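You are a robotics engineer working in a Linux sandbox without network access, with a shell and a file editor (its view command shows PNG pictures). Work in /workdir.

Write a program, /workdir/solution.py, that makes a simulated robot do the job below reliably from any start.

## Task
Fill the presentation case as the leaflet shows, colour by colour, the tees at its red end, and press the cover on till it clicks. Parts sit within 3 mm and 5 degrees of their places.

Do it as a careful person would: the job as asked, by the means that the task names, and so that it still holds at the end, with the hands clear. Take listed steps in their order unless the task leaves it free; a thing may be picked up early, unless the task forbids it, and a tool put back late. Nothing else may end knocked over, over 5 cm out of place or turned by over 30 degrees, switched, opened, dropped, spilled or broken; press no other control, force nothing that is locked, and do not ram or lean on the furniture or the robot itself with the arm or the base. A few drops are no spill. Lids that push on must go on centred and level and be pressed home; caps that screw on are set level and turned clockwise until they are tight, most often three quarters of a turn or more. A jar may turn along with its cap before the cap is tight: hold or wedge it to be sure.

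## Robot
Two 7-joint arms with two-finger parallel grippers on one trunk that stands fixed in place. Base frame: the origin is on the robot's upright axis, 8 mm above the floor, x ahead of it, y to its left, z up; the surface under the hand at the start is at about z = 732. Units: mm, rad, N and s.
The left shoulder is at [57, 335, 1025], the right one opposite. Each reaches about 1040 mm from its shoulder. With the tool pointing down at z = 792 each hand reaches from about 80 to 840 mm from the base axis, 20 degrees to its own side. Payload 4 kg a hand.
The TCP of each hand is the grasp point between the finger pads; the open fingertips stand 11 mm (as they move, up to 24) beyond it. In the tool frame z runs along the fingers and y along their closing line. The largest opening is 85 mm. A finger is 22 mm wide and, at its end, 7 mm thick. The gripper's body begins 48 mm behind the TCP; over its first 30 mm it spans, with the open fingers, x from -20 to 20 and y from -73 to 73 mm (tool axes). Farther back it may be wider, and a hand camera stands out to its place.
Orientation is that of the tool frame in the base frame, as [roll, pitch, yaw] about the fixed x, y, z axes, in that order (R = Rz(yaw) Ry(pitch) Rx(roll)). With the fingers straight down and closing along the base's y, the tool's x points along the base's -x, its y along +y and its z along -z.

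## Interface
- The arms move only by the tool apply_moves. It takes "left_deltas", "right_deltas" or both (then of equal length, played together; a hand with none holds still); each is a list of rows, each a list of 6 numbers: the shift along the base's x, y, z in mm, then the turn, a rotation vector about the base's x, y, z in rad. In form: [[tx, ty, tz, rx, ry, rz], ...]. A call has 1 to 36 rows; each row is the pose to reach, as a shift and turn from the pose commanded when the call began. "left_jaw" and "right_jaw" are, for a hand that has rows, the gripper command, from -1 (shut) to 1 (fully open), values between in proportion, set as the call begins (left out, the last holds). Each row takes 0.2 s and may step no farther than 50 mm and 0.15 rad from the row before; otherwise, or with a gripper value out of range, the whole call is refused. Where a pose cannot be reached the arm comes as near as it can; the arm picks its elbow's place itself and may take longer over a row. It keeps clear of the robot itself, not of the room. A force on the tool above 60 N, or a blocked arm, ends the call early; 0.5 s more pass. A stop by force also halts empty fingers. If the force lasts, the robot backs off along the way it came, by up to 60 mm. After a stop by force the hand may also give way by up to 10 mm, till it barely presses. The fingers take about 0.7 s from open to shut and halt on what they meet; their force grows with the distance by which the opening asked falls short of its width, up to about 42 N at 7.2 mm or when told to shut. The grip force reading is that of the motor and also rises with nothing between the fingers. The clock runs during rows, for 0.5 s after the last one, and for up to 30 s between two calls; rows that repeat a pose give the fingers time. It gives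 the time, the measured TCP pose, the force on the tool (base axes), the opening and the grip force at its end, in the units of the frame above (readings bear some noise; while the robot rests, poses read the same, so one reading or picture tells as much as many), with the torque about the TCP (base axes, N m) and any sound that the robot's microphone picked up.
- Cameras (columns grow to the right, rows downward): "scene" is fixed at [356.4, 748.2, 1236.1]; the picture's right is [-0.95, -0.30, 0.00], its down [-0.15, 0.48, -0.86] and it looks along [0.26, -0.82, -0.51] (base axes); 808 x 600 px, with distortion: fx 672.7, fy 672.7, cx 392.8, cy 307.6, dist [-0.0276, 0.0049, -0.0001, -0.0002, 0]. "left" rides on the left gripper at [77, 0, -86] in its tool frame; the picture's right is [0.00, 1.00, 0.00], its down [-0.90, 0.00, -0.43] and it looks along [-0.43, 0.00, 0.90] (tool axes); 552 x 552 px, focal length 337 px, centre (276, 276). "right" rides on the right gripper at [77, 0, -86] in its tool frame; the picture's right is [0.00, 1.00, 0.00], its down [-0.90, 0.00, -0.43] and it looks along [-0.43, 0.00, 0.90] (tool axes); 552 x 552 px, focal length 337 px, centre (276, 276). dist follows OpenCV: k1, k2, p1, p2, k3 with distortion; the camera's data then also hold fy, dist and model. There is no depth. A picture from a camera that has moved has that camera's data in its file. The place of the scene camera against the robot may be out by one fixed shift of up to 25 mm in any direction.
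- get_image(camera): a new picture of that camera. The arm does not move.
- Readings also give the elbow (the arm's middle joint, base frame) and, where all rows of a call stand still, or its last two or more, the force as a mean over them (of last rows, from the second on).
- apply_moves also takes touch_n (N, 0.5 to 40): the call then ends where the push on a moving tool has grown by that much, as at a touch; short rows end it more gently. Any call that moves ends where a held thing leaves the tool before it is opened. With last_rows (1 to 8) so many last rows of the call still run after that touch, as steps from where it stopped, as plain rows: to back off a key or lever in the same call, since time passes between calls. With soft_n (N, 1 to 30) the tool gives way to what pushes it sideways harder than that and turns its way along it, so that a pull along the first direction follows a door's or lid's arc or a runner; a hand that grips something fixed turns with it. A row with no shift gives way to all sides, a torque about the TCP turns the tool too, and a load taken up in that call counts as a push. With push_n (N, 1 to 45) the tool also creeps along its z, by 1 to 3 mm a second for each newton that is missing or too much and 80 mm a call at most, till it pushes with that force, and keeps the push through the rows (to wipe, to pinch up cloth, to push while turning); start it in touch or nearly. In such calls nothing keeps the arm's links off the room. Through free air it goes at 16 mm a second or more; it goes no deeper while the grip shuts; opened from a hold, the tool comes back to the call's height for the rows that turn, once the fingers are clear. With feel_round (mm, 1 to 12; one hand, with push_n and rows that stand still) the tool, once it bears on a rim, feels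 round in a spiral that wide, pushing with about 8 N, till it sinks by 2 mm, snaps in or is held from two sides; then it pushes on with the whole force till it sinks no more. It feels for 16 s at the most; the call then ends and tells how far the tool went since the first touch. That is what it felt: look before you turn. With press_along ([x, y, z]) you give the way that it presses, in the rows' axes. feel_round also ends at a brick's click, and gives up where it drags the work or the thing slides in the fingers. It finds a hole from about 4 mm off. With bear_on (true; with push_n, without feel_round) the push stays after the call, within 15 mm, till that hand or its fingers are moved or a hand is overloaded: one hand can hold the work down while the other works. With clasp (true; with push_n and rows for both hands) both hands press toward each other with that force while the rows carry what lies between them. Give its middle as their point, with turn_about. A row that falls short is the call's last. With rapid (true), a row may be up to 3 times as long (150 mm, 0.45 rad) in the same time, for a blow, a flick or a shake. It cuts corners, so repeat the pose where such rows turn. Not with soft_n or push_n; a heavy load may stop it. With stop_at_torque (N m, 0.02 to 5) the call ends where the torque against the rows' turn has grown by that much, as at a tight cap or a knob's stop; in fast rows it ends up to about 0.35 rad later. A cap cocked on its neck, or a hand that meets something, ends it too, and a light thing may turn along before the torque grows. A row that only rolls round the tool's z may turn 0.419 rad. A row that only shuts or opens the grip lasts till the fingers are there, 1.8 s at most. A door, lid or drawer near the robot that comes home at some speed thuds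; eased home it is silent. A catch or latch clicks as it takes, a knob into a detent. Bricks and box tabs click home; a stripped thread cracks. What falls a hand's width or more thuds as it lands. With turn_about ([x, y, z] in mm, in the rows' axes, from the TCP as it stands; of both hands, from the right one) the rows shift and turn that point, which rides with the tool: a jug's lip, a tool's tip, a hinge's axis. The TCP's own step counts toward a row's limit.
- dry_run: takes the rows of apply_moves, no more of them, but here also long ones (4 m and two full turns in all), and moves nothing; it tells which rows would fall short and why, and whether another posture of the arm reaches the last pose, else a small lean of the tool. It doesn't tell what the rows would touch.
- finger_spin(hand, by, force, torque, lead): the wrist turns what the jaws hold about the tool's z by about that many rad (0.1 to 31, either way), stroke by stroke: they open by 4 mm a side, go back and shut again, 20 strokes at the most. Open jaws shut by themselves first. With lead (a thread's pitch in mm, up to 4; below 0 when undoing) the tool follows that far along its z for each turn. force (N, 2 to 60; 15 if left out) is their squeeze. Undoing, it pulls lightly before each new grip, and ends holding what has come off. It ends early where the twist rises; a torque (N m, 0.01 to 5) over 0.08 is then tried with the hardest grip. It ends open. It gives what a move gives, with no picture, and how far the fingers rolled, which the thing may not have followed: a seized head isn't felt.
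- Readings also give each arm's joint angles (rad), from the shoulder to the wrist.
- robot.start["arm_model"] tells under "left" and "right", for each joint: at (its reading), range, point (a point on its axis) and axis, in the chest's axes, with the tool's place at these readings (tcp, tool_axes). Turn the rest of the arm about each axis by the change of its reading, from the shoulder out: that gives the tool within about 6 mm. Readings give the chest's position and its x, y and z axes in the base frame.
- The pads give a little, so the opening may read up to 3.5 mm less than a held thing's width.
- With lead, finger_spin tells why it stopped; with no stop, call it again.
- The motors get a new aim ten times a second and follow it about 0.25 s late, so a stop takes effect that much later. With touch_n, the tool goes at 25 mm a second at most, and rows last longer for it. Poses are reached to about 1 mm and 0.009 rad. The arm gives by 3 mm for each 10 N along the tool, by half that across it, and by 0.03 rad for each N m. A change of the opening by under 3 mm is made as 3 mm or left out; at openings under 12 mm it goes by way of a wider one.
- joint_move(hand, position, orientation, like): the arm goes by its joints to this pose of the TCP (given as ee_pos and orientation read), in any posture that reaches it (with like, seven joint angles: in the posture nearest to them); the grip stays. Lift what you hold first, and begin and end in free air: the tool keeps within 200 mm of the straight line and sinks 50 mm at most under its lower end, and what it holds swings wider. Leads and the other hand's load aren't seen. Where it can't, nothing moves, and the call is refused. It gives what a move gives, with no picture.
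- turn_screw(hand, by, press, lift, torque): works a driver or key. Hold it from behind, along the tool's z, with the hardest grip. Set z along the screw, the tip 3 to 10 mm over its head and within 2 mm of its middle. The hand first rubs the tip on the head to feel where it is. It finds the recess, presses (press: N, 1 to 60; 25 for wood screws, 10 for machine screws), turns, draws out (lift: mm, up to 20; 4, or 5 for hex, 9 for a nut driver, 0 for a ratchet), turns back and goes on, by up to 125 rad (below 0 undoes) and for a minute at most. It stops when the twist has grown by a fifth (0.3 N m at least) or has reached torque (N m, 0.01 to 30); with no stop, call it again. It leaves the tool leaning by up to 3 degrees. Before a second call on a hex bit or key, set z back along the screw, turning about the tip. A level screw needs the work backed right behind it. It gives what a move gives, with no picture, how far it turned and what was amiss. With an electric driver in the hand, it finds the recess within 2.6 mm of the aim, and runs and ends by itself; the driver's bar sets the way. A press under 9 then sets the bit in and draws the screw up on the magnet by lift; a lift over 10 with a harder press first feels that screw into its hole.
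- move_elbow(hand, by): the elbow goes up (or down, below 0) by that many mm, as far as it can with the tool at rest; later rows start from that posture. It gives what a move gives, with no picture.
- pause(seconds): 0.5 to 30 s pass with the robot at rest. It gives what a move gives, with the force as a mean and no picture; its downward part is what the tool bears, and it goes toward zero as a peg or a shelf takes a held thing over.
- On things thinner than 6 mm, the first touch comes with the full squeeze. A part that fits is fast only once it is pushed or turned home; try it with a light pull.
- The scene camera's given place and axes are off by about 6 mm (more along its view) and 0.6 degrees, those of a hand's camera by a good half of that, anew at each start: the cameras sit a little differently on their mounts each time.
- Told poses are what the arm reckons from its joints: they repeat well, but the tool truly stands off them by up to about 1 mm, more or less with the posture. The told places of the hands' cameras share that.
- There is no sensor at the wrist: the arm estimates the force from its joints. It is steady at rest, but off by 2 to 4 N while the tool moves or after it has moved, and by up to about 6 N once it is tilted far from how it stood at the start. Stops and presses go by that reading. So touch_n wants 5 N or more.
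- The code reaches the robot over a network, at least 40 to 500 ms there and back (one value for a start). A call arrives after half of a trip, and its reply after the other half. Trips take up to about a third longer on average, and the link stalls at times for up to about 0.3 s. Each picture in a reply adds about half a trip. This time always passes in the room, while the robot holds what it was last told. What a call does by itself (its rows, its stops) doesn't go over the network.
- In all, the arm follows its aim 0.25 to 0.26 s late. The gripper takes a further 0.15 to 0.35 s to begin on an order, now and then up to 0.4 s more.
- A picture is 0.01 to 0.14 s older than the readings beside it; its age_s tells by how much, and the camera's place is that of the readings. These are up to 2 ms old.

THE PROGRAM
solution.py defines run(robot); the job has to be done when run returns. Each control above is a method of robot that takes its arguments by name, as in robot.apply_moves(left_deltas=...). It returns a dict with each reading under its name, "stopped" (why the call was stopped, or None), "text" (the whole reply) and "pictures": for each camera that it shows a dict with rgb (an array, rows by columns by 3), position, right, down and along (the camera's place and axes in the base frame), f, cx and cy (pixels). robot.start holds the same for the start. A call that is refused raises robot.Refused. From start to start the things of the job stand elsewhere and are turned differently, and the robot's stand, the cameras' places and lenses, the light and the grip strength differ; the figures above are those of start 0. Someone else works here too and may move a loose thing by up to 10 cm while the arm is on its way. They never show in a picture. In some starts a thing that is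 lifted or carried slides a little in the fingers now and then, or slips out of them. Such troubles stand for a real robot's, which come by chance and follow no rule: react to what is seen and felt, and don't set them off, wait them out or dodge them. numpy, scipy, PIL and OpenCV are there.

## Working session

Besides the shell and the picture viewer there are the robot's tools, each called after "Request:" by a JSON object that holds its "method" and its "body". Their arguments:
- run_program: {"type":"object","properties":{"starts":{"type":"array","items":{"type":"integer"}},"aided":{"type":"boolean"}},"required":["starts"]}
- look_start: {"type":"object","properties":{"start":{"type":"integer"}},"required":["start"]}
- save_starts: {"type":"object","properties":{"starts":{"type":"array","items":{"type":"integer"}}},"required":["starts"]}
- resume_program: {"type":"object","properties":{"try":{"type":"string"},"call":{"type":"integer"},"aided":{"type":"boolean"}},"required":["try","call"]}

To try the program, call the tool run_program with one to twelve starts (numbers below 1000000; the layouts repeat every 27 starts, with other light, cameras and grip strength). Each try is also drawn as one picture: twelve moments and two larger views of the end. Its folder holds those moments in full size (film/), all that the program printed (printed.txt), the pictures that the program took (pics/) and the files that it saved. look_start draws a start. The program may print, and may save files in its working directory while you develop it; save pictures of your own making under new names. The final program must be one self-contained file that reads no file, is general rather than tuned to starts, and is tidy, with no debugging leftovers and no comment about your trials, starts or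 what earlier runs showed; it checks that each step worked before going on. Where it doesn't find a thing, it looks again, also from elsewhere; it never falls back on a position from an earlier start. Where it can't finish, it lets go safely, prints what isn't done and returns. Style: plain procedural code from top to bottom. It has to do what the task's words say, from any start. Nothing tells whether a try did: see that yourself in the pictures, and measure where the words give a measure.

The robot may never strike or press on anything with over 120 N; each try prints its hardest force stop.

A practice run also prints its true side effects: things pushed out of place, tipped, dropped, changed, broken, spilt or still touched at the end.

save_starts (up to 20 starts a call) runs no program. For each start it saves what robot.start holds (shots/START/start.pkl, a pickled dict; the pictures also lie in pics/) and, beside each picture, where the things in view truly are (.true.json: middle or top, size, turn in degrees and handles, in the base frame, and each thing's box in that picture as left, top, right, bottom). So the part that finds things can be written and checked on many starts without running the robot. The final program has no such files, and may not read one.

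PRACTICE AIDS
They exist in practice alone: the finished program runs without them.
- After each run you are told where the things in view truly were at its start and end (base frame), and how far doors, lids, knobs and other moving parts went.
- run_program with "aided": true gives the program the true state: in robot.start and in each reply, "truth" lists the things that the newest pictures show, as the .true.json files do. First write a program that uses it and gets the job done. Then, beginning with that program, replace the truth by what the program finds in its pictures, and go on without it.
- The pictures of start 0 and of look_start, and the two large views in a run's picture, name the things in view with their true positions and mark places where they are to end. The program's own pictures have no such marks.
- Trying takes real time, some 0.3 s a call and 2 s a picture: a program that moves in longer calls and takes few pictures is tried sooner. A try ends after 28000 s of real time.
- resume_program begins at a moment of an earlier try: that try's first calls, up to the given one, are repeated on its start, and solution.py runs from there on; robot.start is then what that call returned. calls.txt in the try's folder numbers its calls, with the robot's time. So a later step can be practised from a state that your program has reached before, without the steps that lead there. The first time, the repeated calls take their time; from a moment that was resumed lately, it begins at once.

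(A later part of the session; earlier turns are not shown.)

View /workdir/runs/031_start203/film.png

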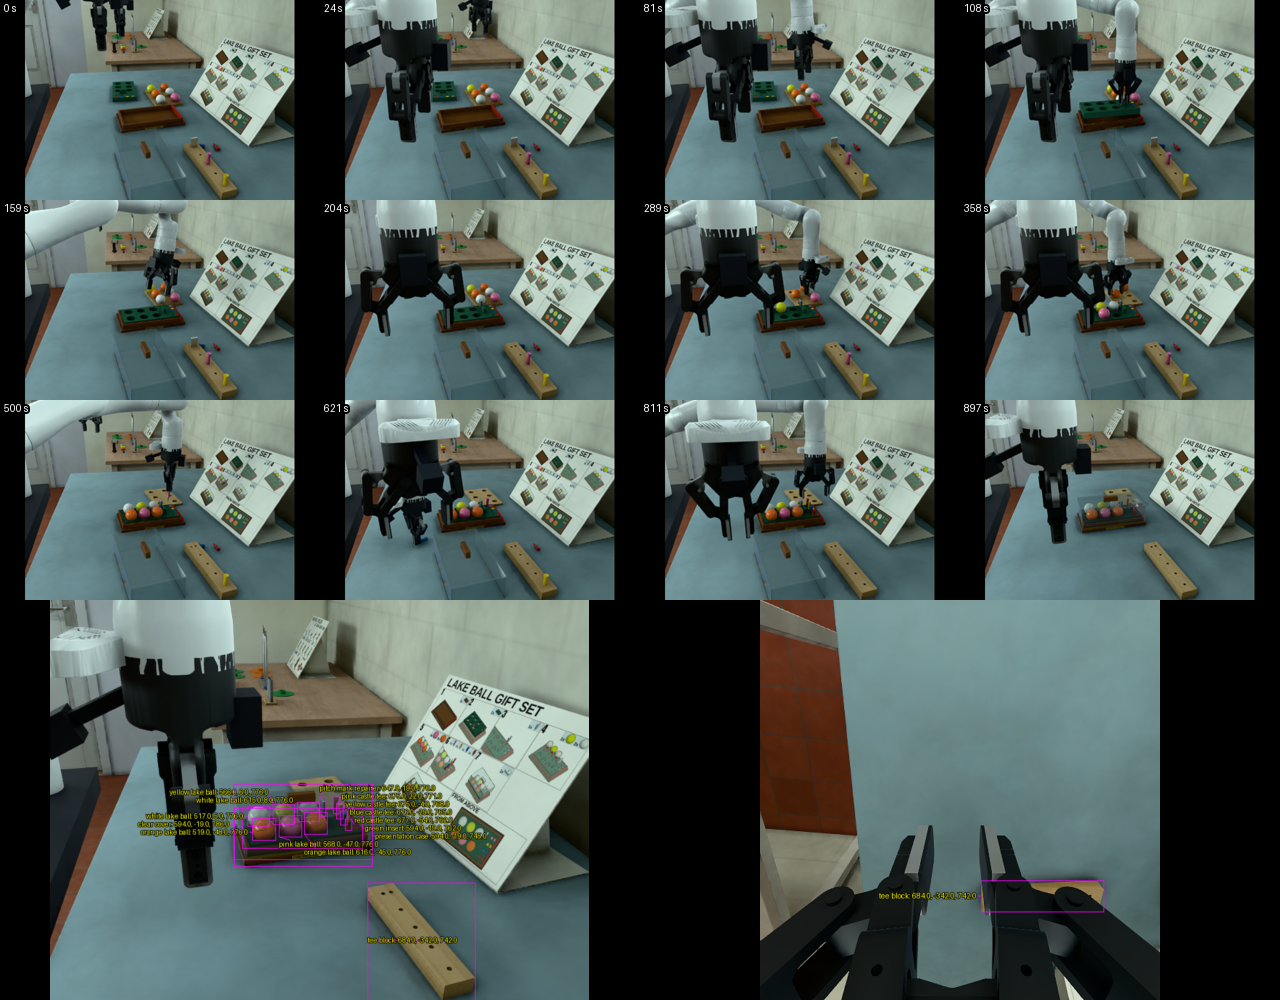

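```bash
cd /workdir && md5sum runs/031_start203/solution.py && cat runs/031_start203/printed.txt && sed -n 1,420p solution.py
```

```text
fe30044dc5c25b650501ff1e3ef192a1  runs/031_start203/solution.py
Trying again: the pink tee didn't go home
Trying again: the cover has left the fingers
Trying again: the cover is not where it was
The case is filled and its cover has clicked home.
"""Fills the golf gift case in the leaflet's order and presses its cover on.

Poses are 4 x 4 matrices in the base frame; lengths are in mm and angles in rad.
"""
import itertools
import re

import cv2
import numpy as np
from scipy.ndimage import gaussian_filter1d
from scipy.optimize import least_squares
from scipy.spatial.transform import Rotation

HANDS = ("left", "right")
OTHER = {"left": "right", "right": "left"}
SIDE = {"left": 1.0, "right": -1.0}
UP = np.array([0.0, 0.0, 1.0])

# What the program knows in this run: the robot, its readings and the things found.
W = {}


# ------------------------------------------------------------------ geometry

def norm(v):
    return float(np.linalg.norm(v))


def unit(v):
    v = np.asarray(v, float)
    return v / np.maximum(np.linalg.norm(v, axis=-1, keepdims=True), 1e-12)


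def turn(vector):
    return cv2.Rodrigues(np.asarray(vector, float))[0]


def turn_of(matrix):
    return Rotation.from_matrix(matrix).as_rotvec()


def heading(yaw):
    return np.array([np.cos(yaw), np.sin(yaw), 0.0])


def bearing(v):
    return float(np.arctan2(v[1], v[0]))


def angle_between(a, b):
    return float(np.arccos(np.clip(unit(a) @ unit(b), -1, 1)))


def swing(a, b):
    """The shortest turn that takes direction a to direction b."""
    return turn(unit(np.cross(a, b)) * angle_between(a, b))


def frame(origin=(0, 0, 0), axes=None):
    pose = np.eye(4)
    pose[:3, 3] = origin
    if axes is not None:
        pose[:3, :3] = axes
    return pose


def level(origin, yaw):
    return frame(origin, turn(UP * yaw))


def inverse(pose):
    return frame(-pose[:3, :3].T @ pose[:3, 3], pose[:3, :3].T)


def carry(pose, points):
    return np.asarray(points, float) @ pose[:3, :3].T + pose[:3, 3]


def shifted(pose, shift):
    return frame(pose[:3, 3] + shift, pose[:3, :3])


def nudged(pose, change):
    """The pose after a shift and a turn (six numbers) in its own axes."""
    return pose @ frame(change[:3], turn(change[3:6]))


def tool_axes(yaw, lean=0.0, toward=None):
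    """Fingers down, the camera looking along yaw, the fingertips leaning toward a bearing."""
    upright = turn(UP * yaw) @ np.diag([-1.0, 1.0, -1.0])
    return turn(np.cross(heading(yaw if toward is None else toward), UP) * lean) @ upright


def yaw_and_lean(axes):
    """Splits the tool's axes into the yaw of tool_axes and the lean as a rotation vector."""
    lean = swing(-UP, axes[:, 2])
    return bearing(-(lean.T @ axes)[:, 0]), turn_of(lean)


# ------------------------------------------------------------------ the arms

def command(name, **arguments):
    reply = getattr(W["robot"], name)(**arguments)
    if "left_ee_pos" in reply:
        W["reading"] = reply
    for sounds in re.findall("heard: (.*)", reply["text"]):
        W["heard"].update(re.findall("[a-z]+", sounds))
    return reply


def tcp(hand):
    axes = Rotation.from_euler("xyz", W["reading"][hand + "_orientation"]).as_matrix()
    return frame(W["reading"][hand + "_ee_pos"], axes)


def opening(hand):
    return W["reading"][hand + "_grip_width"]


def force(hand):
    return np.array(W["reading"][hand + "_contact_force"], float)


def finger_reach(width):
    """How far the fingertips stand beyond the TCP at an opening."""
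    return np.sqrt(57.1 ** 2 - (width / 2 - 5.5) ** 2) - 32.8


def joints(hand):
    return np.array(W["reading"][hand + "_joint angles"], float)


def link_turn(spin, bend):
    c, s, cb, sb = np.cos(spin), np.sin(spin), np.cos(bend), np.sin(bend)
    return np.array([[c * cb, -s, c * sb], [s * cb, c, s * sb], [-sb, 0.0, cb]])


def learn_arm(hand):
    """Shoulder, link lengths, joint senses and ranges, from the robot's own arm model."""
    start = W["robot"].start
    model = start["arm_model"][hand]
    points = np.array(model["point"] + [model["tcp"]]) + start["chest position"]
    links = np.diff(points[[0, 1, 3, 5, 7]], axis=0)
    sense = np.ones(7)
    sense[::2] = np.sign(np.sum(np.array(model["axis"])[::2] * links, axis=1))
    W["arms"][hand] = arm = {"shoulder": np.r_[points[0, :2], points[1, 2]], "sense": sense, "flange": np.eye(3),
                             "links": np.linalg.norm(links[1:], axis=1), "range": np.array(model["range"])}
    arm["flange"] = arm_pose(hand, model["at"])[:3, :3].T @ np.array(model["tool_axes"]).T


def arm_pose(hand, angles):
    """The TCP's pose at these joint angles, good to a centimetre or two."""
    arm = W["arms"][hand]
    angles = angles * arm["sense"]
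    point, axes = arm["shoulder"], np.eye(3)
    for k, length in enumerate(arm["links"]):
        axes = axes @ link_turn(angles[2 * k], angles[2 * k + 1])
        point = point + axes[:, 2] * length
    return frame(point, axes @ link_turn(angles[6], 0.0) @ arm["flange"])


def wrist_span(hand, pose):
    arm = W["arms"][hand]
    return pose[:3, 3] - pose[:3, 2] * arm["links"][2] - arm["shoulder"]


def spare_reach(hand, pose):
    return W["arms"][hand]["links"][:2].sum() - norm(wrist_span(hand, pose))


def posture(hand, pose):
    """Joint angles for a pose with the elbow up and out and every joint off its ends, or None."""
    if spare_reach(hand, pose) < 5:
        return None
    arm = W["arms"][hand]
    span = wrist_span(hand, pose)
    upper, fore = arm["links"][:2]
    way = unit(span)
    along = (upper ** 2 - fore ** 2 + span @ span) / (2 * norm(span))
    for swivel in (0.5, 0.7, 0.3, 0.9, 0.1, 1.1, -0.1, 1.3, -0.3):
        out = turn(-way * SIDE[hand] * swivel) @ unit(UP - way * way[2])
        elbow = way * along + out * np.sqrt(max(upper ** 2 - along ** 2, 0.0))
        axes, angles = np.eye(3), []
        for link in (elbow, span - elbow, pose[:3, 2]):
            angles += [bearing(link @ axes), angle_between(link, axes[:, 2])]
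            axes = axes @ link_turn(*angles[-2:])
        angles = arm["sense"] * (angles + [bearing((axes.T @ pose[:3, :3] @ arm["flange"].T)[:, 0])])
        room = np.minimum(angles - arm["range"][:, 0], arm["range"][:, 1] - angles)
        if np.all(room > [0.2, 0.2, 0.2, 0.1, 0.3, 0.12, 0.15]):
            return angles
    return None


def rows_to(hand, poses):
    now = tcp(hand)
    return [[float(x) for x in np.r_[p[:3, 3] - now[:3, 3], turn_of(p[:3, :3] @ now[:3, :3].T)]]
            for p in poses]


def play(hand, poses, width=None, **options):
    """Runs the hand through the poses; tells whether it got through without a stop."""
    if width is not None:
        options[hand + "_jaw"] = float(np.clip(width / 42.5 - 1, -1, 1))
    for first in range(0, len(poses), 22):
        rows = rows_to(hand, poses[first:first + 22])
        lead = int(max(norm(rows[0][:3]) / 49, norm(rows[0][3:]) / 0.147))
        if lead > 2 or (first and norm(force(hand)) > 25):
            return False
        rows = [[x * k / (lead + 1) for x in rows[0]] for k in range(1, lead + 1)] + rows
        if command("apply_moves", **{hand + "_deltas": rows}, **options)["stopped"]:
            return False
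    return True


def between(a, b, step=35.0):
    """Poses along the straight way from a (left out) to b."""
    shift, spin = b[:3, 3] - a[:3, 3], turn_of(b[:3, :3] @ a[:3, :3].T)
    count = int(max(norm(shift) / step, norm(spin) / 0.1)) + 1
    return [frame(a[:3, 3] + shift * u, turn(spin * u) @ a[:3, :3]) for u in np.arange(1, count + 1) / count]


def line(hand, goal, step=35.0, width=None, **options):
    return play(hand, between(tcp(hand), goal, step) + [goal], width, **options)


def jaws(hand, width, rows=4):
    play(hand, [tcp(hand)] * rows, width)
    return opening(hand)


def within_reach(hand, pose, spare=10.0):
    """The pose, leant outward about the TCP as far as the arm needs to reach it."""
    outward = heading(bearing(pose[:3, 3] - W["arms"][hand]["shoulder"]))
    for _ in range(110):
        if spare_reach(hand, pose) >= spare:
            break
        pose = frame(pose[:3, 3], turn(np.cross(outward, UP) * 0.01) @ pose[:3, :3])
    return pose


def spin_to(hand, goal):
    """The turn about the vertical that leads to the goal without winding the last joint to its end."""
    first, last = joints(hand), posture(hand, goal)
    way = [] if last is None else [arm_pose(hand, first + (last - first) * u) for u in np.linspace(0, 1, 16)]
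    yaws = np.unwrap([yaw_and_lean(pose[:3, :3])[0] for pose in [tcp(hand)] + way + [goal]])
    return yaws[-1] - yaws[0]


def route(hand, goal, height, pull=0.0):
    """Closely spaced poses: up to the height, across (bowed toward the robot by pull) and down to the goal."""
    start = tcp(hand)
    a, b = (shifted(pose, UP * max(height - pose[2, 3], 0.0)) for pose in (start, goal))
    (yaw, lean_a), (_, lean_b) = yaw_and_lean(a[:3, :3]), yaw_and_lean(b[:3, :3])
    spin = spin_to(hand, goal)
    across = [frame(a[:3, 3] * (1 - u) + b[:3, 3] * u - [pull * np.sin(np.pi * u), 0, 0],
                    turn(lean_a * (1 - u) + lean_b * u) @ tool_axes(yaw + spin * u))
              for u in np.linspace(0, 1, 50)]
    return [start] + [within_reach(hand, pose, 6.0) for pose in between(start, a, 15) + across + between(b, goal, 15)]


def paced(poses, longest):
    """Rows along closely spaced poses that start and end gently."""
    effort = [max(norm(b[:3, 3] - a[:3, 3]) / longest, norm(turn_of(b[:3, :3] @ a[:3, :3].T)) / 0.14, 1e-6)
              for a, b in zip(poses, poses[1:])]
    total = np.r_[0, np.cumsum(effort)]
    count = int(total[-1]) + 3
    pace = np.minimum(np.minimum(np.arange(1, count + 1), np.arange(count, 0, -1)), 3)
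    rows = []
    for place in np.interp(np.cumsum(pace) / pace.sum() * total[-1], total, np.arange(len(total))):
        k = min(int(place), len(poses) - 2)
        step = inverse(poses[k]) @ poses[k + 1]
        rows.append(nudged(poses[k], np.r_[step[:3, 3], turn_of(step[:3, :3])] * (place - k)))
    return rows


def is_at(hand, goal, distance=4.0):
    gap = inverse(goal) @ tcp(hand)
    return norm(gap[:3, 3]) < distance and norm(turn_of(gap[:3, :3])) < distance / 80


# ------------------------------------------------------------------ shapes
# A shape is a list of convex pieces, each a cloud of corner points, at nominal size.
# The whole set is scaled by one factor, which is measured on the insert.

def box(x0, x1, y0, y1, z0, z1):
    return np.array(list(itertools.product((x0, x1), (y0, y1), (z0, z1))), float)


def slab(length, width, z0, z1, x=0.0, y=0.0):
    return box(x - length / 2, x + length / 2, y - width / 2, y + width / 2, z0, z1)


def rounded(piece, radius):
    """A box with its edges rounded off."""
    signs = np.sign(piece - piece.mean(axis=0))
    return (piece[:, None] + signs[:, None] * radius * (unit(box(0, 1, 0, 1, 0, 1)[1:]) - 1)).reshape(-1, 3)


def ring(radius, x=0.0, y=0.0, z=0.0, count=20):
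    angles = np.arange(count) * 2 * np.pi / count
    return np.c_[x + radius * np.cos(angles), y + radius * np.sin(angles), np.full(count, z)]


def lathe(profile, y=0.0):
    """A turned shape about z, from (height, radius) pairs."""
    return [np.r_[ring(r0, 0.0, y, z0), ring(r1, 0.0, y, z1)]
            for (z0, r0), (z1, r1) in zip(profile, profile[1:]) if z1 > z0]


# Case, cover and tee block have their origin under their middle, with x along their length.
# The case's x points to its red end.
FLOOR, RIM = 12.0, 30.0
PLINTH, WALLS, RED_WALL = slab(245.6, 140.6, 0, 11), slab(233, 129, 8, RIM), box(108.2, 116.5, -64.5, 64.5, FLOOR, RIM)
COVER, HANDLE = slab(238.9, 134.2, 0, 71.1), rounded(slab(56.3, 13.7, 72.5, 90.8), 2.4)
BLOCK_TOP, TEE_HOLES, REPAIRER_HOLES = 24.0, np.linspace(-88.2, 88.2, 5), (-89.8, 89.8)
BLOCK = slab(225, 44, 0, BLOCK_TOP)

# The insert's origin is the middle of its top; x points to the tee end.
THICK, BALL_RISE = 22.0, 13.9
INSERT, TAB = slab(214, 110, -THICK, 0), slab(12, 28, 0, 20, 56, -8)
POCKETS = [(x, y) for y in (27, -27) for x in (-78, -28, 22)]
SOCKETS = {"repairer": (56, 38), "pink tee": (84, 39), "yellow tee": (84, 13),
           "blue tee": (84, -13), "red tee": (84, -39)}
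INSERT_MARKS = ([ring(16.2, x, y, count=36) for x, y in POCKETS] + [ring(2.45, 56, y) for y in (31, 45)]
                + [ring(2.9, 84, y) for y in (-39, -13, 13, 39)]
                + [slab(10.9, 12.8, 0.2, 0.2, 99, y) for y in (-39, -13, 13, 39)])

# Tees and repairer have their origin at the shoulder, with z up to the head.
SPIKE, BALL = 20.0, 21.35
HEADS = {"repairer": 34.0, "pink tee": 36.0, "yellow tee": 30.0, "blue tee": 24.0, "red tee": 18.0}
TEES = [name for name in HEADS if name != "repairer"]
REPAIRER = ([rounded(slab(7, 22, 0, 34), 2)]
            + [piece for y in (-7, 7) for piece in lathe([(-SPIKE, 0.7), (-13, 2), (0, 2)], y)])

GLOBE = np.concatenate([ring(BALL * np.cos(a), z=BALL * np.sin(a), count=int(36 * np.cos(a)) + 3)
                        for a in np.linspace(-1.5, 1.5, 19)])

# The leaflet's origin is the middle of its foot; z runs up its sloping face.
LEAFLET = box(0, 60, -200, 200, 0, 315)

# What the cameras look for: per thing, the shapes that show in each colour ("edge": by any edge at all).
MODELS = {"insert": [("edge", INSERT_MARKS)],
          "case": [("wood", [rounded(PLINTH, 1.6), rounded(WALLS, 2.9)]), ("red", [rounded(RED_WALL, 2.9)])],
          "cover": [("dark wood", [HANDLE]), ("edge", [COVER])],
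          "block": [("wood", [BLOCK])], "repairer": [("white", REPAIRER)], "ball": [("edge", [GLOBE])]}
MODELS.update({name: [(name.split()[0], lathe([(-SPIKE, 0.6), (-13, 2.5), (0, 2.5), (0, 6), (2, 6), (6, 4.5),
                                               (HEADS[name] - 10, 4.5), (HEADS[name] - 6, 5.8), (HEADS[name], 6.05)]))]
               for name in TEES})
BULKS = {"insert": [("green", [INSERT, TAB])], **{name: MODELS[name][:1] for name in ("case", "cover", "block")}}

# What stands in the way of hands and cameras: per kind, boxes and the radius of their edges.
SOLIDS = {"insert": ([INSERT, TAB], 0), "case": ([PLINTH, WALLS], 0), "cover": ([COVER, slab(56, 14, 73, 91)], 0),
          "repairer": ([slab(7, 22, -SPIKE, 34)], 2), "leaflet": ([LEAFLET], 0), "rest": ([slab(193, 115, 0, 10)], 0),
          "block": ([BLOCK], 0), "ball": ([slab(2 * BALL, 2 * BALL, -BALL, BALL)], BALL)}
SOLIDS.update({name: ([slab(12, 12, -SPIKE + 4, HEADS[name])], 4) for name in TEES})


def kind(name):
    return "ball" if "ball" in name else name


def sized(pose, scale=None):
    return pose @ np.diag([scale or W["scale"]] * 3 + [1.0])


def pieces_of(name, pose):
    return [carry(sized(pose), piece) for piece in SOLIDS[kind(name)][0]]


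def box_distance(piece, points, radius=0.0):
    beyond = np.abs(points - piece.mean(axis=0)) - np.ptp(piece, axis=0) / 2 + radius
    return np.linalg.norm(np.maximum(beyond, 0), axis=-1) + np.minimum(beyond.max(axis=-1), 0) - radius


def distance_to(names, points):
    """Each point's distance to the nearest of these things; below zero inside one."""
    nearest = np.full(np.shape(points)[:-1], 500.0)
    for name in names:
        pieces, radius = SOLIDS[kind(name)]
        local = carry(inverse(W["at"][name]), points) / W["scale"]
        for piece in pieces:
            nearest = np.minimum(nearest, box_distance(piece, local, radius) * W["scale"])
    return nearest


def all_but(*names):
    return [name for name in W["at"] if name not in names]


def gripper_shape(width):
    """The hand as boxes in the tool frame, from the fingertips back; the last four are behind its camera."""
    tip, half = finger_reach(width), width / 2
    finger = [box(-11, 11, half, half + 7.5, tip - 38, tip),
              box(-8, 8, half, half + 13, tip - 38, tip - 7),
              box(-14, 14, half, half + 22, tip - 50, tip - 36),
              box(-20, 20, half, half + 34, tip - 62, tip - 48),
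              box(-20, 20, 5, min(half + 56, 73), -80, tip - 60)]
    fingers = [piece * [1, side, 1] for piece in finger for side in (1, -1)]
    return fingers + [box(-20, 20, -20, 20, -80, -48), box(-40, 40, -42, 42, -330, -74),
                      box(-56, -34, -16, 16, -125, -82), box(62, 104, -22, 22, -116, -76),
                      box(38, 85, -48, 48, -200, -125)]


def gripper_points(width):
    """Points over the hand's surface, closest together on the fingers."""
    points = []
    for number, piece in enumerate(gripper_shape(width)):
        low, high = piece.min(axis=0), piece.max(axis=0)
        counts = ((high - low) / (4.5 if number < 4 else 12 if number < 8 else 25)).astype(int) + 2
        grid = np.stack(np.meshgrid(*map(np.linspace, low, high, counts)), -1).reshape(-1, 3)
        points.append(grid[((grid == low) | (grid == high)).any(axis=1)])
    return np.concatenate(points)


# ------------------------------------------------------------------ cameras and outline fitting

def take_view(hand):
    picture = command("get_image", camera=hand)["pictures"][hand]
    return make_view(hand, picture, opening(hand), tcp(hand))
```

```bash
cd /workdir && sed -n 420,900p solution.py
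```

```text
def make_view(hand, picture, width, tool):
    return {"hand": hand, "rgb": cv2.GaussianBlur(np.asarray(picture["rgb"], np.float32), (0, 0), 0.6),
            "told": frame(picture["position"], np.c_[picture["right"], picture["down"], picture["along"]]),
            "f": picture["f"], "centre": np.array([picture["cx"], picture["cy"]]) - 0.5,
            "width": width, "tool": tool, "masks": {}, "held": dict(W["held"])}


def is_calibrated(hand):
    return W["mount"][hand].any()


def eye(view):
    """The camera's pose, corrected for how it truly sits on its mount."""
    return nudged(view["told"], W["mount"][view["hand"]])


def project(view, points):
    seen = carry(inverse(eye(view)), points)
    return seen[..., :2] / np.maximum(seen[..., 2:], 5.0) * view["f"] + view["centre"]


def rays(view, pixels):
    flat = (np.asarray(pixels, float) - view["centre"]) / view["f"]
    return unit(np.concatenate([flat, np.ones_like(flat[..., :1])], -1) @ eye(view)[:3, :3].T)


def at_height(view, pixels, z):
    """Where the rays through pixels meet the level z."""
    origin, ways = eye(view)[:3, 3], rays(view, pixels)
    return origin + ways * (z - origin[2]) / np.minimum(ways[..., 2:], -0.02)


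def sample(image, pixels):
    grid = np.asarray(pixels, np.float32)
    rows = grid.reshape(len(grid), -1, 2)
    values = cv2.remap(image, rows, None, cv2.INTER_LINEAR, borderMode=cv2.BORDER_REPLICATE)
    return values.reshape(grid.shape[:-1] + image.shape[2:])


def grown(mask, pixels):
    kernel = cv2.getStructuringElement(cv2.MORPH_ELLIPSE, (2 * abs(pixels) + 1,) * 2)
    return (cv2.dilate if pixels > 0 else cv2.erode)(mask.astype(np.uint8), kernel)


def silhouette(view, pieces):
    mask = np.zeros(view["rgb"].shape[:2], np.uint8)
    for piece in pieces:
        hull = cv2.convexHull(np.clip(project(view, piece) * 8, -1e5, 1e5).astype(np.int32))
        cv2.fillConvexPoly(mask, hull, 1, shift=3)
    return mask


def blind_spots(view, sought=None):
    """Pixels taken up by the hand itself, by what it holds (unless that is sought) and by the border."""
    hand = [carry(view["tool"], piece) for piece in gripper_shape(view["width"])[:-4]]
    mask = grown(silhouette(view, hand), 2 if is_calibrated(view["hand"]) else 14)
    name, grip = view["held"].get(view["hand"], (sought, None))
    if name not in (sought, "cover"):
        shape = [GLOBE] if kind(name) == "ball" else SOLIDS[name][0]
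        mask |= grown(silhouette(view, [carry(sized(view["tool"] @ grip), piece) for piece in shape]), 4)
    mask[:3], mask[-3:], mask[:, :3], mask[:, -3:] = 1, 1, 1, 1
    return mask


def unhidden(view, points, sought=None):
    return sample(blind_spots(view, sought), np.clip(project(view, points), -5, 5000)) == 0


def in_sight(camera, points, name):
    """Which points of a thing no other thing hides from a camera at that pose."""
    steps = 1.5 * 1.3 ** np.arange(17)
    way = points[:, None] + unit(camera[:3, 3] - points)[:, None] * steps[:, None]
    near = [other for other in all_but(name, "cover", "leaflet", "rest") if distance_to([other], way[::8]).min() < 40]
    return np.all(distance_to(near, way) > np.minimum(steps * 0.15 - 0.7, 1.5), axis=1)


def outline(view, shape, pose, blind):
    """Points (in the shape's frame) along its visible outline, and the outward normals in the picture."""
    points, normals, owners, hulls = [], [], [], []
    for number, piece in enumerate(shape):
        pixels = project(view, carry(pose, piece))
        order = cv2.convexHull(pixels.astype(np.float32), returnPoints=False)[:, 0]
        order = np.r_[order, order[0]]
        sides = np.diff(pixels[order], axis=0)
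        outward = unit(sides[:, ::-1] * [1, -1])
        total = np.r_[0, np.cumsum(np.linalg.norm(sides, axis=1))]
        count = int(np.clip(total[-1] / 2, 8, 60 + total[-1] ** 0.5 * 4))
        place = np.interp((np.arange(count) + 0.5) / count * total[-1], total, np.arange(len(total)))
        side = np.minimum(place.astype(int), len(sides) - 1)
        share = (place - side)[:, None]
        points.append(piece[order[side]] * (1 - share) + piece[order[side + 1]] * share)
        normals.append(outward[side])
        owners.append(np.full(count, number))
        hulls.append((outward, np.sum(outward * pixels[order[:-1]], axis=1)))
    points, normals, owners = map(np.concatenate, (points, normals, owners))
    pixels = project(view, carry(pose, points))
    keep = sample(blind, pixels) == 0
    for number, (outward, offset) in enumerate(hulls):
        keep &= (owners == number) | (((pixels + 0.3 * normals) @ outward.T - offset).max(axis=1) > 0)
    return points[keep], normals[keep]


def find_edges(view, pixels, normals, reach, colour):
    """Searches along each normal for where the colour ends or for any edge."""
    steps = np.arange(-reach - 3, reach + 3.1, 0.5)
    along = normals[:, ::-1] * [1, -1]
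    grid = (pixels[:, None, None] + normals[:, None, None] * steps[:, None, None]
            + along[:, None, None] * np.array([[-0.8], [0.0], [0.8]]))
    profile = sample(view["rgb"], grid).mean(axis=2)
    slope = np.linalg.norm(gaussian_filter1d(profile, 1.3, axis=1, order=1), axis=2) * 2
    weight = np.exp(-0.7 * (steps / reach) ** 2) * (np.abs(steps) <= reach)
    rows = np.arange(len(pixels))
    found = np.ones(len(pixels), bool)
    if colour != "edge":
        inside = sample(colour_mask(view, colour).astype(np.float32), grid).mean(axis=2)
        fall = -gaussian_filter1d(inside, 3.0, axis=1, order=1) * 7.5
        rough = np.argmax(fall * weight, axis=1)
        found = fall[rows, rough] > 0.4
        weight = np.exp(-0.5 * ((steps - steps[rough][:, None]) / 1.6) ** 2)
    peaks = np.zeros_like(slope)
    peaks[:, 1:-1] = slope[:, 1:-1] * ((slope[:, 1:-1] >= slope[:, :-2]) & (slope[:, 1:-1] > slope[:, 2:]))
    best = np.clip(np.argmax(np.sqrt(peaks) * weight, axis=1), 1, len(steps) - 2)
    before, top, after = (slope[rows, best + k] for k in (-1, 0, 1))
    offset = steps[best] + np.clip(0.25 * (after - before) / np.maximum(2 * top - before - after, 1e-6), -0.3, 0.3)
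    return pixels + normals * offset[:, None], found & (peaks[rows, best] > 1.5)


def match_outlines(views, name, model, pose, reach):
    """Pairs the outlines of a model with edges; also counts the points looked for."""
    matches, sought = [], 0
    for view in views:
        blind = blind_spots(view, name)
        for colour, shape in model:
            points, normals = outline(view, shape, pose(view), blind)
            if len(points):
                places = carry(pose(view), points)
                edges, found = find_edges(view, project(view, places), normals, reach, colour)
                seen = in_sight(eye(view), places, name)
                sought += seen.sum()
                matches.append((view, points[seen & found], normals[seen & found], edges[seen & found]))
    return matches, sought


def misfit(matches, pose):
    return np.concatenate([np.zeros(0)] + [np.sum((project(view, carry(pose(view), points)) - edges) * normals, axis=1)
                                           for view, points, normals, edges in matches])


def softened(errors, width):
    """Residuals whose squares grow only slowly past width, so that wrong edges count little."""
    return np.sign(errors) * width * np.sqrt(np.log1p((errors / width) ** 2))


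def fit(views, name, guess, freedom, reaches=(8, 4, 2), model=None, held=False):
    """Moves a thing's pose until its outlines lie on the pictures' edges.

    freedom is how far each of the six pose numbers may be expected to change. With held, pose
    and freedom are in the tool frame. Gives the pose and the share of the outline that fits.
    """
    freedom = np.array(freedom, float)
    spread = np.kron(np.eye(2), guess[:3, :3].T if held else np.eye(3)) @ np.diag(freedom)[:, freedom > 0]

    def posed(x):
        pose = sized(nudged(guess, spread @ x))
        return lambda view: view["tool"] @ pose if held else pose

    x = np.zeros(spread.shape[1])
    for reach in reaches:
        matches, sought = match_outlines(views, name, model or MODELS[kind(name)], posed(x), reach)
        if sum(len(match[1]) for match in matches) < 12:
            return guess, 0.0
        x = least_squares(lambda x: np.r_[softened(misfit(matches, posed(x)), reach / 4), x], x, max_nfev=25).x
    return nudged(guess, spread @ x), float(np.sum(np.abs(misfit(matches, posed(x))) < 1.3)) / sought


# ------------------------------------------------------------------ colours

# name: middle hue and spread in degrees, least saturation, least brightness
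HUES = {"green": (153, 34, 0.35, 0.08), "blue": (219, 15, 0.55, 0.1), "red": (356, 18, 0.5, 0.1),
        "pink": (326, 30, 0.22, 0.15), "yellow": (58, 19, 0.45, 0.15), "orange": (19, 16, 0.42, 0.45)}


def learn_table_colour(views):
    """The table fills most of a survey; its colour tells the camera's cast and brightness."""
    grid = grid_at(W["table"], 10.0, np.array([[350.0, -450.0], [800.0, 450.0]]))
    colours = [sample(view["rgb"], project(view, grid))[unhidden(view, grid)] for view in views]
    W["table colour"][views[0]["hand"]] = np.median(np.concatenate(colours), axis=0)


def has_hue(hsv, colour):
    middle, spread, least_saturation, least_value = HUES[colour]
    return ((np.abs((hsv[..., 0] - middle + 180) % 360 - 180) < spread)
            & (hsv[..., 1] > least_saturation) & (hsv[..., 2] > least_value))


def colour_mask(view, colour):
    if colour not in view["masks"]:
        hsv = cv2.cvtColor(view["rgb"] / 255, cv2.COLOR_RGB2HSV)
        table = W["table colour"][view["hand"]]
        red, green, blue = cv2.split(view["rgb"])
        if colour == "wood":
            mask = (red > np.clip(1.25 * table[0] / table[2], 0.95, 1.3) * blue + 2) & (red > 0.92 * green)
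        elif colour == "dark wood":
            mask = colour_mask(view, "wood") & (green < 0.8 * table[1])
        elif colour == "blue":
            redness = red / (blue + 1) * table[2] / table[0]
            mask = grown(has_hue(hsv, colour) & (redness < 0.48), 2) & (redness < 0.62)
        elif colour == "white":
            mask = (hsv[..., 1] < 0.25) & (red > 1.15 * table[0]) & (red > 1.15 * table[0] / table[2] * blue)
        elif colour == "table":
            ratio = np.log((view["rgb"] + 1) / table)
            mask = (np.ptp(ratio, axis=2) < 0.22) & (np.abs(ratio[..., 1]) < 0.7)
        else:
            mask = has_hue(hsv, colour)
        view["masks"][colour] = mask.astype(np.uint8)
    return view["masks"][colour]


# ------------------------------------------------------------------ getting about

def clearance(pose, points, *ignored):
    return float(distance_to(all_but(*ignored), carry(pose, points)).min())


def load_points(hand):
    if hand not in W["held"]:
        return np.zeros((0, 3))
    corners = np.concatenate(pieces_of(*W["held"][hand]))
    return ((corners[:, None] + corners[None]) / 2).reshape(-1, 3)


def check_load():
    for hand in list(W["held"]):
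        if opening(hand) < 1.0 or "left the tool" in (W["reading"].get("stopped") or ""):
            name, _ = W["held"].pop(hand)
            W["lost"][name] = np.r_[tcp(hand)[:2, 3], W["table"]]
            raise RuntimeError("the %s has left the fingers" % name)


def free_height(pose, points):
    """The TCP's height from which on the hand and its load pass over all loose things, wherever they stand."""
    tallest = W["table"] + (82 if holder("cover") else 102)
    return pose[2, 3] + max(tallest - carry(pose, points)[:, 2].min(), 0.0)


def safe_route(hand, goal, points):
    """The lowest route on which the hand and its load keep clear of all known things."""
    wanted = min(18.0, clearance(tcp(hand), points) - 2, clearance(goal, points) - 2)
    lowest = max(free_height(tcp(hand), points), free_height(goal, points))
    tried = []
    for extra, pull in ((0, 0), (35, 0), (0, 70), (70, 70), (120, 140)):
        poses = route(hand, goal, lowest + extra, pull)
        tried.append((min(clearance(pose, points) for pose in poses[::2]), poses))
        if tried[-1][0] >= wanted:
            break
    return max(tried, key=lambda entry: entry[0])[1]


def rise(hand, height, step=12.0):
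    line(hand, within_reach(hand, shifted(tcp(hand), UP * height), 6.0), step)
    check_load()


def back_off(hand, distance):
    line(hand, tcp(hand) @ frame(-UP * distance), 12)
    check_load()


def come_down(hand, goal, width=None):
    """Goes slowly through what should be free air; after a touch, looks over the table afresh."""
    start = tcp(hand)
    free = line(hand, goal, 5, width, touch_n=12)
    check_load()
    if not free:
        line(hand, start, 12)
        look_over(SURVEYS[0])
        raise RuntimeError("the %s hand met something on its way down" % hand)


def unwind(hand, goal):
    """Takes the arm, well above the table, to an easy posture over the goal."""
    height = W["table"] + 260
    line(hand, within_reach(hand, shifted(tcp(hand), UP * max(height - tcp(hand)[2, 3], 0.0))))
    above = within_reach(hand, shifted(goal, UP * max(height - goal[2, 3], 0.0)), 20.0)
    angles = posture(hand, above)
    try:
        command("joint_move", hand=hand, position=above[:3, 3].tolist(),
                orientation=Rotation.from_matrix(above[:3, :3]).as_euler("xyz").tolist(),
                **({} if angles is None else {"like": angles.tolist()}))
    except W["robot"].Refused as refusal:
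        print("No joint move for the", hand, "arm:", refusal)


def travel(hand, goal, width=None, alone=True):
    """Takes a hand through the air to a pose; with alone, the other hand makes way first."""
    if alone:
        park(OTHER[hand])
    W["parked"].discard(hand)
    points = np.r_[gripper_points(max(width or 0.0, opening(hand)))[::3], load_points(hand)]
    for attempt in range(3):
        if attempt:
            unwind(hand, goal if attempt == 1 else rest_pose(hand))
        poses = safe_route(hand, goal, points)
        while poses[-1][2, 3] < free_height(goal, points) - 4:
            poses.pop()
        play(hand, paced(poses, 26 if hand in W["held"] else 46), width)
        check_load()
        if poses[-1][2, 3] > goal[2, 3] + 1 and is_at(hand, poses[-1], 25.0):
            come_down(hand, goal)
        if is_at(hand, goal):
            return
    raise RuntimeError("the %s hand can't get to %s" % (hand, np.round(goal[:3, 3])))


def rest_pose(hand):
    return frame([400, 500 * SIDE[hand], W["table"] + 270], tool_axes(0.9 * SIDE[hand]))


def park(hand):
    if hand not in W["parked"]:
        upright = frame(rest_pose(hand)[:3, 3], tool_axes(yaw_and_lean(tcp(hand)[:3, :3])[0]))
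        travel(hand, rest_pose(hand) if posture(hand, upright) is None else upright, alone=False)
        W["parked"].add(hand)


def pose_cost(hand, pose, points, ignored, lift):
    """How awkward a pose is that the hand comes down to from lift above; infinite where it won't do."""
    spare = np.array([spare_reach(hand, shifted(pose, UP * up)) for up in (0, lift / 2, lift)])
    if np.any(spare < [9, 5, -2]):
        return np.inf
    angles = posture(hand, pose)
    if angles is None or posture(hand, within_reach(hand, shifted(pose, UP * lift))) is None:
        return np.inf
    room = min(clearance(shifted(pose, UP * up), points, *ignored) for up in (0, 8))
    if room < 0.3:
        return np.inf
    bend, roll = np.abs(angles[5:])
    strain = np.maximum([roll - 2.5, bend - 1.7, 0.3 - bend, (9 - spare[2]) / 10], 0).sum()
    return 6 / (min(room, 12) + 0.5) - 0.48 + 2 * strain + 0.05 * abs(angles[6] - joints(hand)[6])


def easiest(hand, options, points, ignored=(), lift=0.0):
    """The best of the (cost, pose) options, with its whole cost; the pose is None if none will do."""
    best = (np.inf, None)
    for cost, pose in sorted(options, key=lambda option: option[0]):
        if cost >= best[0]:
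            break
        cost += pose_cost(hand, pose, points, ignored, lift)
        if cost < best[0]:
            best = (cost, pose)
    return best


def look_at(hand, point, distance, yaw=None, lean=0.0, aside=0.0):
    """A view of a point from about that distance, yaw and lean, as near to them as the arm allows."""
    yaw = yaw_and_lean(tcp(hand)[:3, :3])[0] if yaw is None else yaw
    options = []
    for spin, tip, back in itertools.product((0, -0.3, 0.3, -0.7, 0.7, -1.4, 1.4), (0, -0.2, 0.2), (0, 40, 100)):
        offset = frame([0.55 * (distance + back) - 33, aside, -distance - back])
        pose = frame(point, tool_axes(yaw + spin, lean + tip))
        outward = np.cross(heading(bearing(pose[:3, 3] - W["arms"][hand]["shoulder"])), UP)
        for stretch in np.arange(0, 0.8, 0.08):
            leant = frame(point, turn(outward * stretch) @ pose[:3, :3]) @ offset
            if spare_reach(hand, leant) > 12:
                options.append((abs(spin) / 2 + 2 * abs(tip) + back / 50 + 3 * stretch, leant))
                break
    width = None if hand in W["held"] else 85.0
    points = np.r_[gripper_points(85.0)[::3], load_points(hand)]
    pose = easiest(hand, options, np.r_[points, points + [0, 0, 20]])[1]
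    if pose is None:
        raise RuntimeError("the %s hand can't look at %s" % (hand, np.round(point)))
    travel(hand, pose, width)
    return take_view(hand)


# ------------------------------------------------------------------ finding things

AREA = np.array([[150.0, -620.0], [990.0, 600.0]])

# Where the left hand goes to look over its half of the table: a first round and a second one.
SURVEYS = (((400, 230), (550, 330), (690, 230)), ((540, 40), (740, 380)))

# How the large things show from above: colour, length, width and height of the patch.
OBLONGS = {"insert": ("green", 214, 110, 22), "case": ("wood", 245, 141, 15), "cover": ("wood", 56, 16, 85),
           "block": ("wood", 225, 48, 18), "rest": ("wood", 193, 115, 12), "leaflet": ("white", 410, 40, 0)}
LEAST_SHARE = {"insert": 0.72, "case": 0.6, "cover": 0.55, "block": 0.6}


def survey(hand, spots):
    """Pictures of the hand's half of the table from high up."""
    views = []
    for x, y in spots:
        point = [x, y * SIDE[hand], W["table"] + 290]
        options = [(abs(yaw), within_reach(hand, frame(point, tool_axes(yaw * SIDE[hand])), 15.0))
                   for yaw in (0.1, 0.3, 0.6, 0.9)]
        travel(hand, easiest(hand, options, np.zeros((1, 3)))[1], None if hand in W["held"] else 85.0)
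        views.append(take_view(hand))
    return views


def grid_at(z, cell, area=AREA):
    x, y = np.meshgrid(*(np.arange(low, high, cell) for low, high in area.T), indexing="ij")
    return np.dstack([x, y, np.full_like(x, z)])


def plan_view(views, colour, grid):
    """A colour as the views show it on a level grid: 1 where it is, -1 where it isn't, 0 where unseen."""
    total, weights = 0.0, 1e-6
    for view in views:
        pixels = np.clip(project(view, grid), -5, 5000)
        weight = unhidden(view, grid) * unit(eye(view)[:3, 3] - grid)[..., 2] ** 12
        total += weight * (2 * sample(colour_mask(view, colour).astype(np.float32), pixels) - 1)
        weights += weight
    return (total / weights).astype(np.float32)


def oblongs(views, name, count):
    """The likeliest poses on the table of a large thing, by its patch of colour."""
    colour, length, width, height = OBLONGS[name]
    cell = float(np.clip(width / 10, 2.0, 5.0))
    grid = grid_at(W["table"] + height * W["scale"], cell)
    plan = plan_view(views, colour, grid)
    if name == "leaflet":
        # Its print counts neither for it nor against it.
        plan = np.maximum(plan, -(plan_view(views, "table", grid) + 1) / 2)
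    half, border = np.array([length, width]) * W["scale"] / 2, 4 * cell
    span = int((norm(half) + 2 * border) / cell) + 1
    offsets = np.dstack(np.mgrid[-span:span + 1, -span:span + 1]) * cell
    yaws = -np.arange(36) * np.pi / 36
    scores = []
    for yaw in yaws:
        local = offsets @ turn(UP * yaw)[:2, :2]
        beyond = (np.abs(local) - half).max(axis=2)
        inside, around = beyond < 0, (beyond > cell) & (beyond < border)
        if name == "leaflet":
            # Its paper goes on behind the foot; the free ends tell it from a wall.
            past = np.abs(local) - half
            ends = (np.abs(past[..., 0] - 2 * border) < border / 2) & (past[..., 1] < 0)
            around = (around & (local[..., 1] < -half[1])) + 4 * ends
        kernel = (inside / inside.sum() - around / around.sum()) / 2
        scores.append(cv2.filter2D(plan, -1, kernel.astype(np.float32), borderType=cv2.BORDER_CONSTANT))
    grid[..., 2] = W["table"]
    taken = all_but(name, *HEADS, *BALLS, "rest", "leaflet") if name in ("block", "rest") else []
    best = np.max(scores, axis=0) * (distance_to(taken, grid + UP * 8) > 5)
    best_yaw = yaws[np.argmax(scores, axis=0)]
    poses = []
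    while len(poses) < count and best.max() > 0.4:
        place = np.unravel_index(np.argmax(best), best.shape)
        poses.append(level(grid[place], best_yaw[place]))
        best[np.linalg.norm(grid - grid[place], axis=2) < length / 2] = 0
    return poses


def map_table(views):
    """Notes for each cell of the table how far it is from the table's edge."""
    bare = grown(plan_view(views, "table", grid_at(W["table"], 5.0)) > 0, -2)
    borders = cv2.findContours(bare, cv2.RETR_EXTERNAL, cv2.CHAIN_APPROX_SIMPLE)[0]
    large = [border for border in borders if cv2.contourArea(border) > 0.1 * max(map(cv2.contourArea, borders))]
    top = cv2.fillConvexPoly(np.zeros_like(bare), cv2.convexHull(np.concatenate(large)), 1)
    W["to edge"] = 5.0 * cv2.distanceTransform(np.pad(top, 1), cv2.DIST_L2, 5)[1:-1, 1:-1]


def free_spots(near, room):
    """A few spots of bare table with that much room around them, those near a point first."""
    grid = grid_at(W["table"], 5.0)
    free = np.minimum(W["to edge"] - 20, distance_to(W["at"], grid + UP * 5))
    merit = np.minimum(free, room) - 0.15 * np.linalg.norm(grid[..., :2] - near, axis=2)
    spots = []
    for _ in range(6):
        spots.append(grid[np.unravel_index(np.argmax(merit), merit.shape)])
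        merit[np.linalg.norm(grid - spots[-1], axis=2) < 70] = -np.inf
    return spots


def best_fit(fits, least):
    pose, share = max(fits, key=lambda entry: entry[1], default=(None, 0.0))
    return pose if share >= least else None
```

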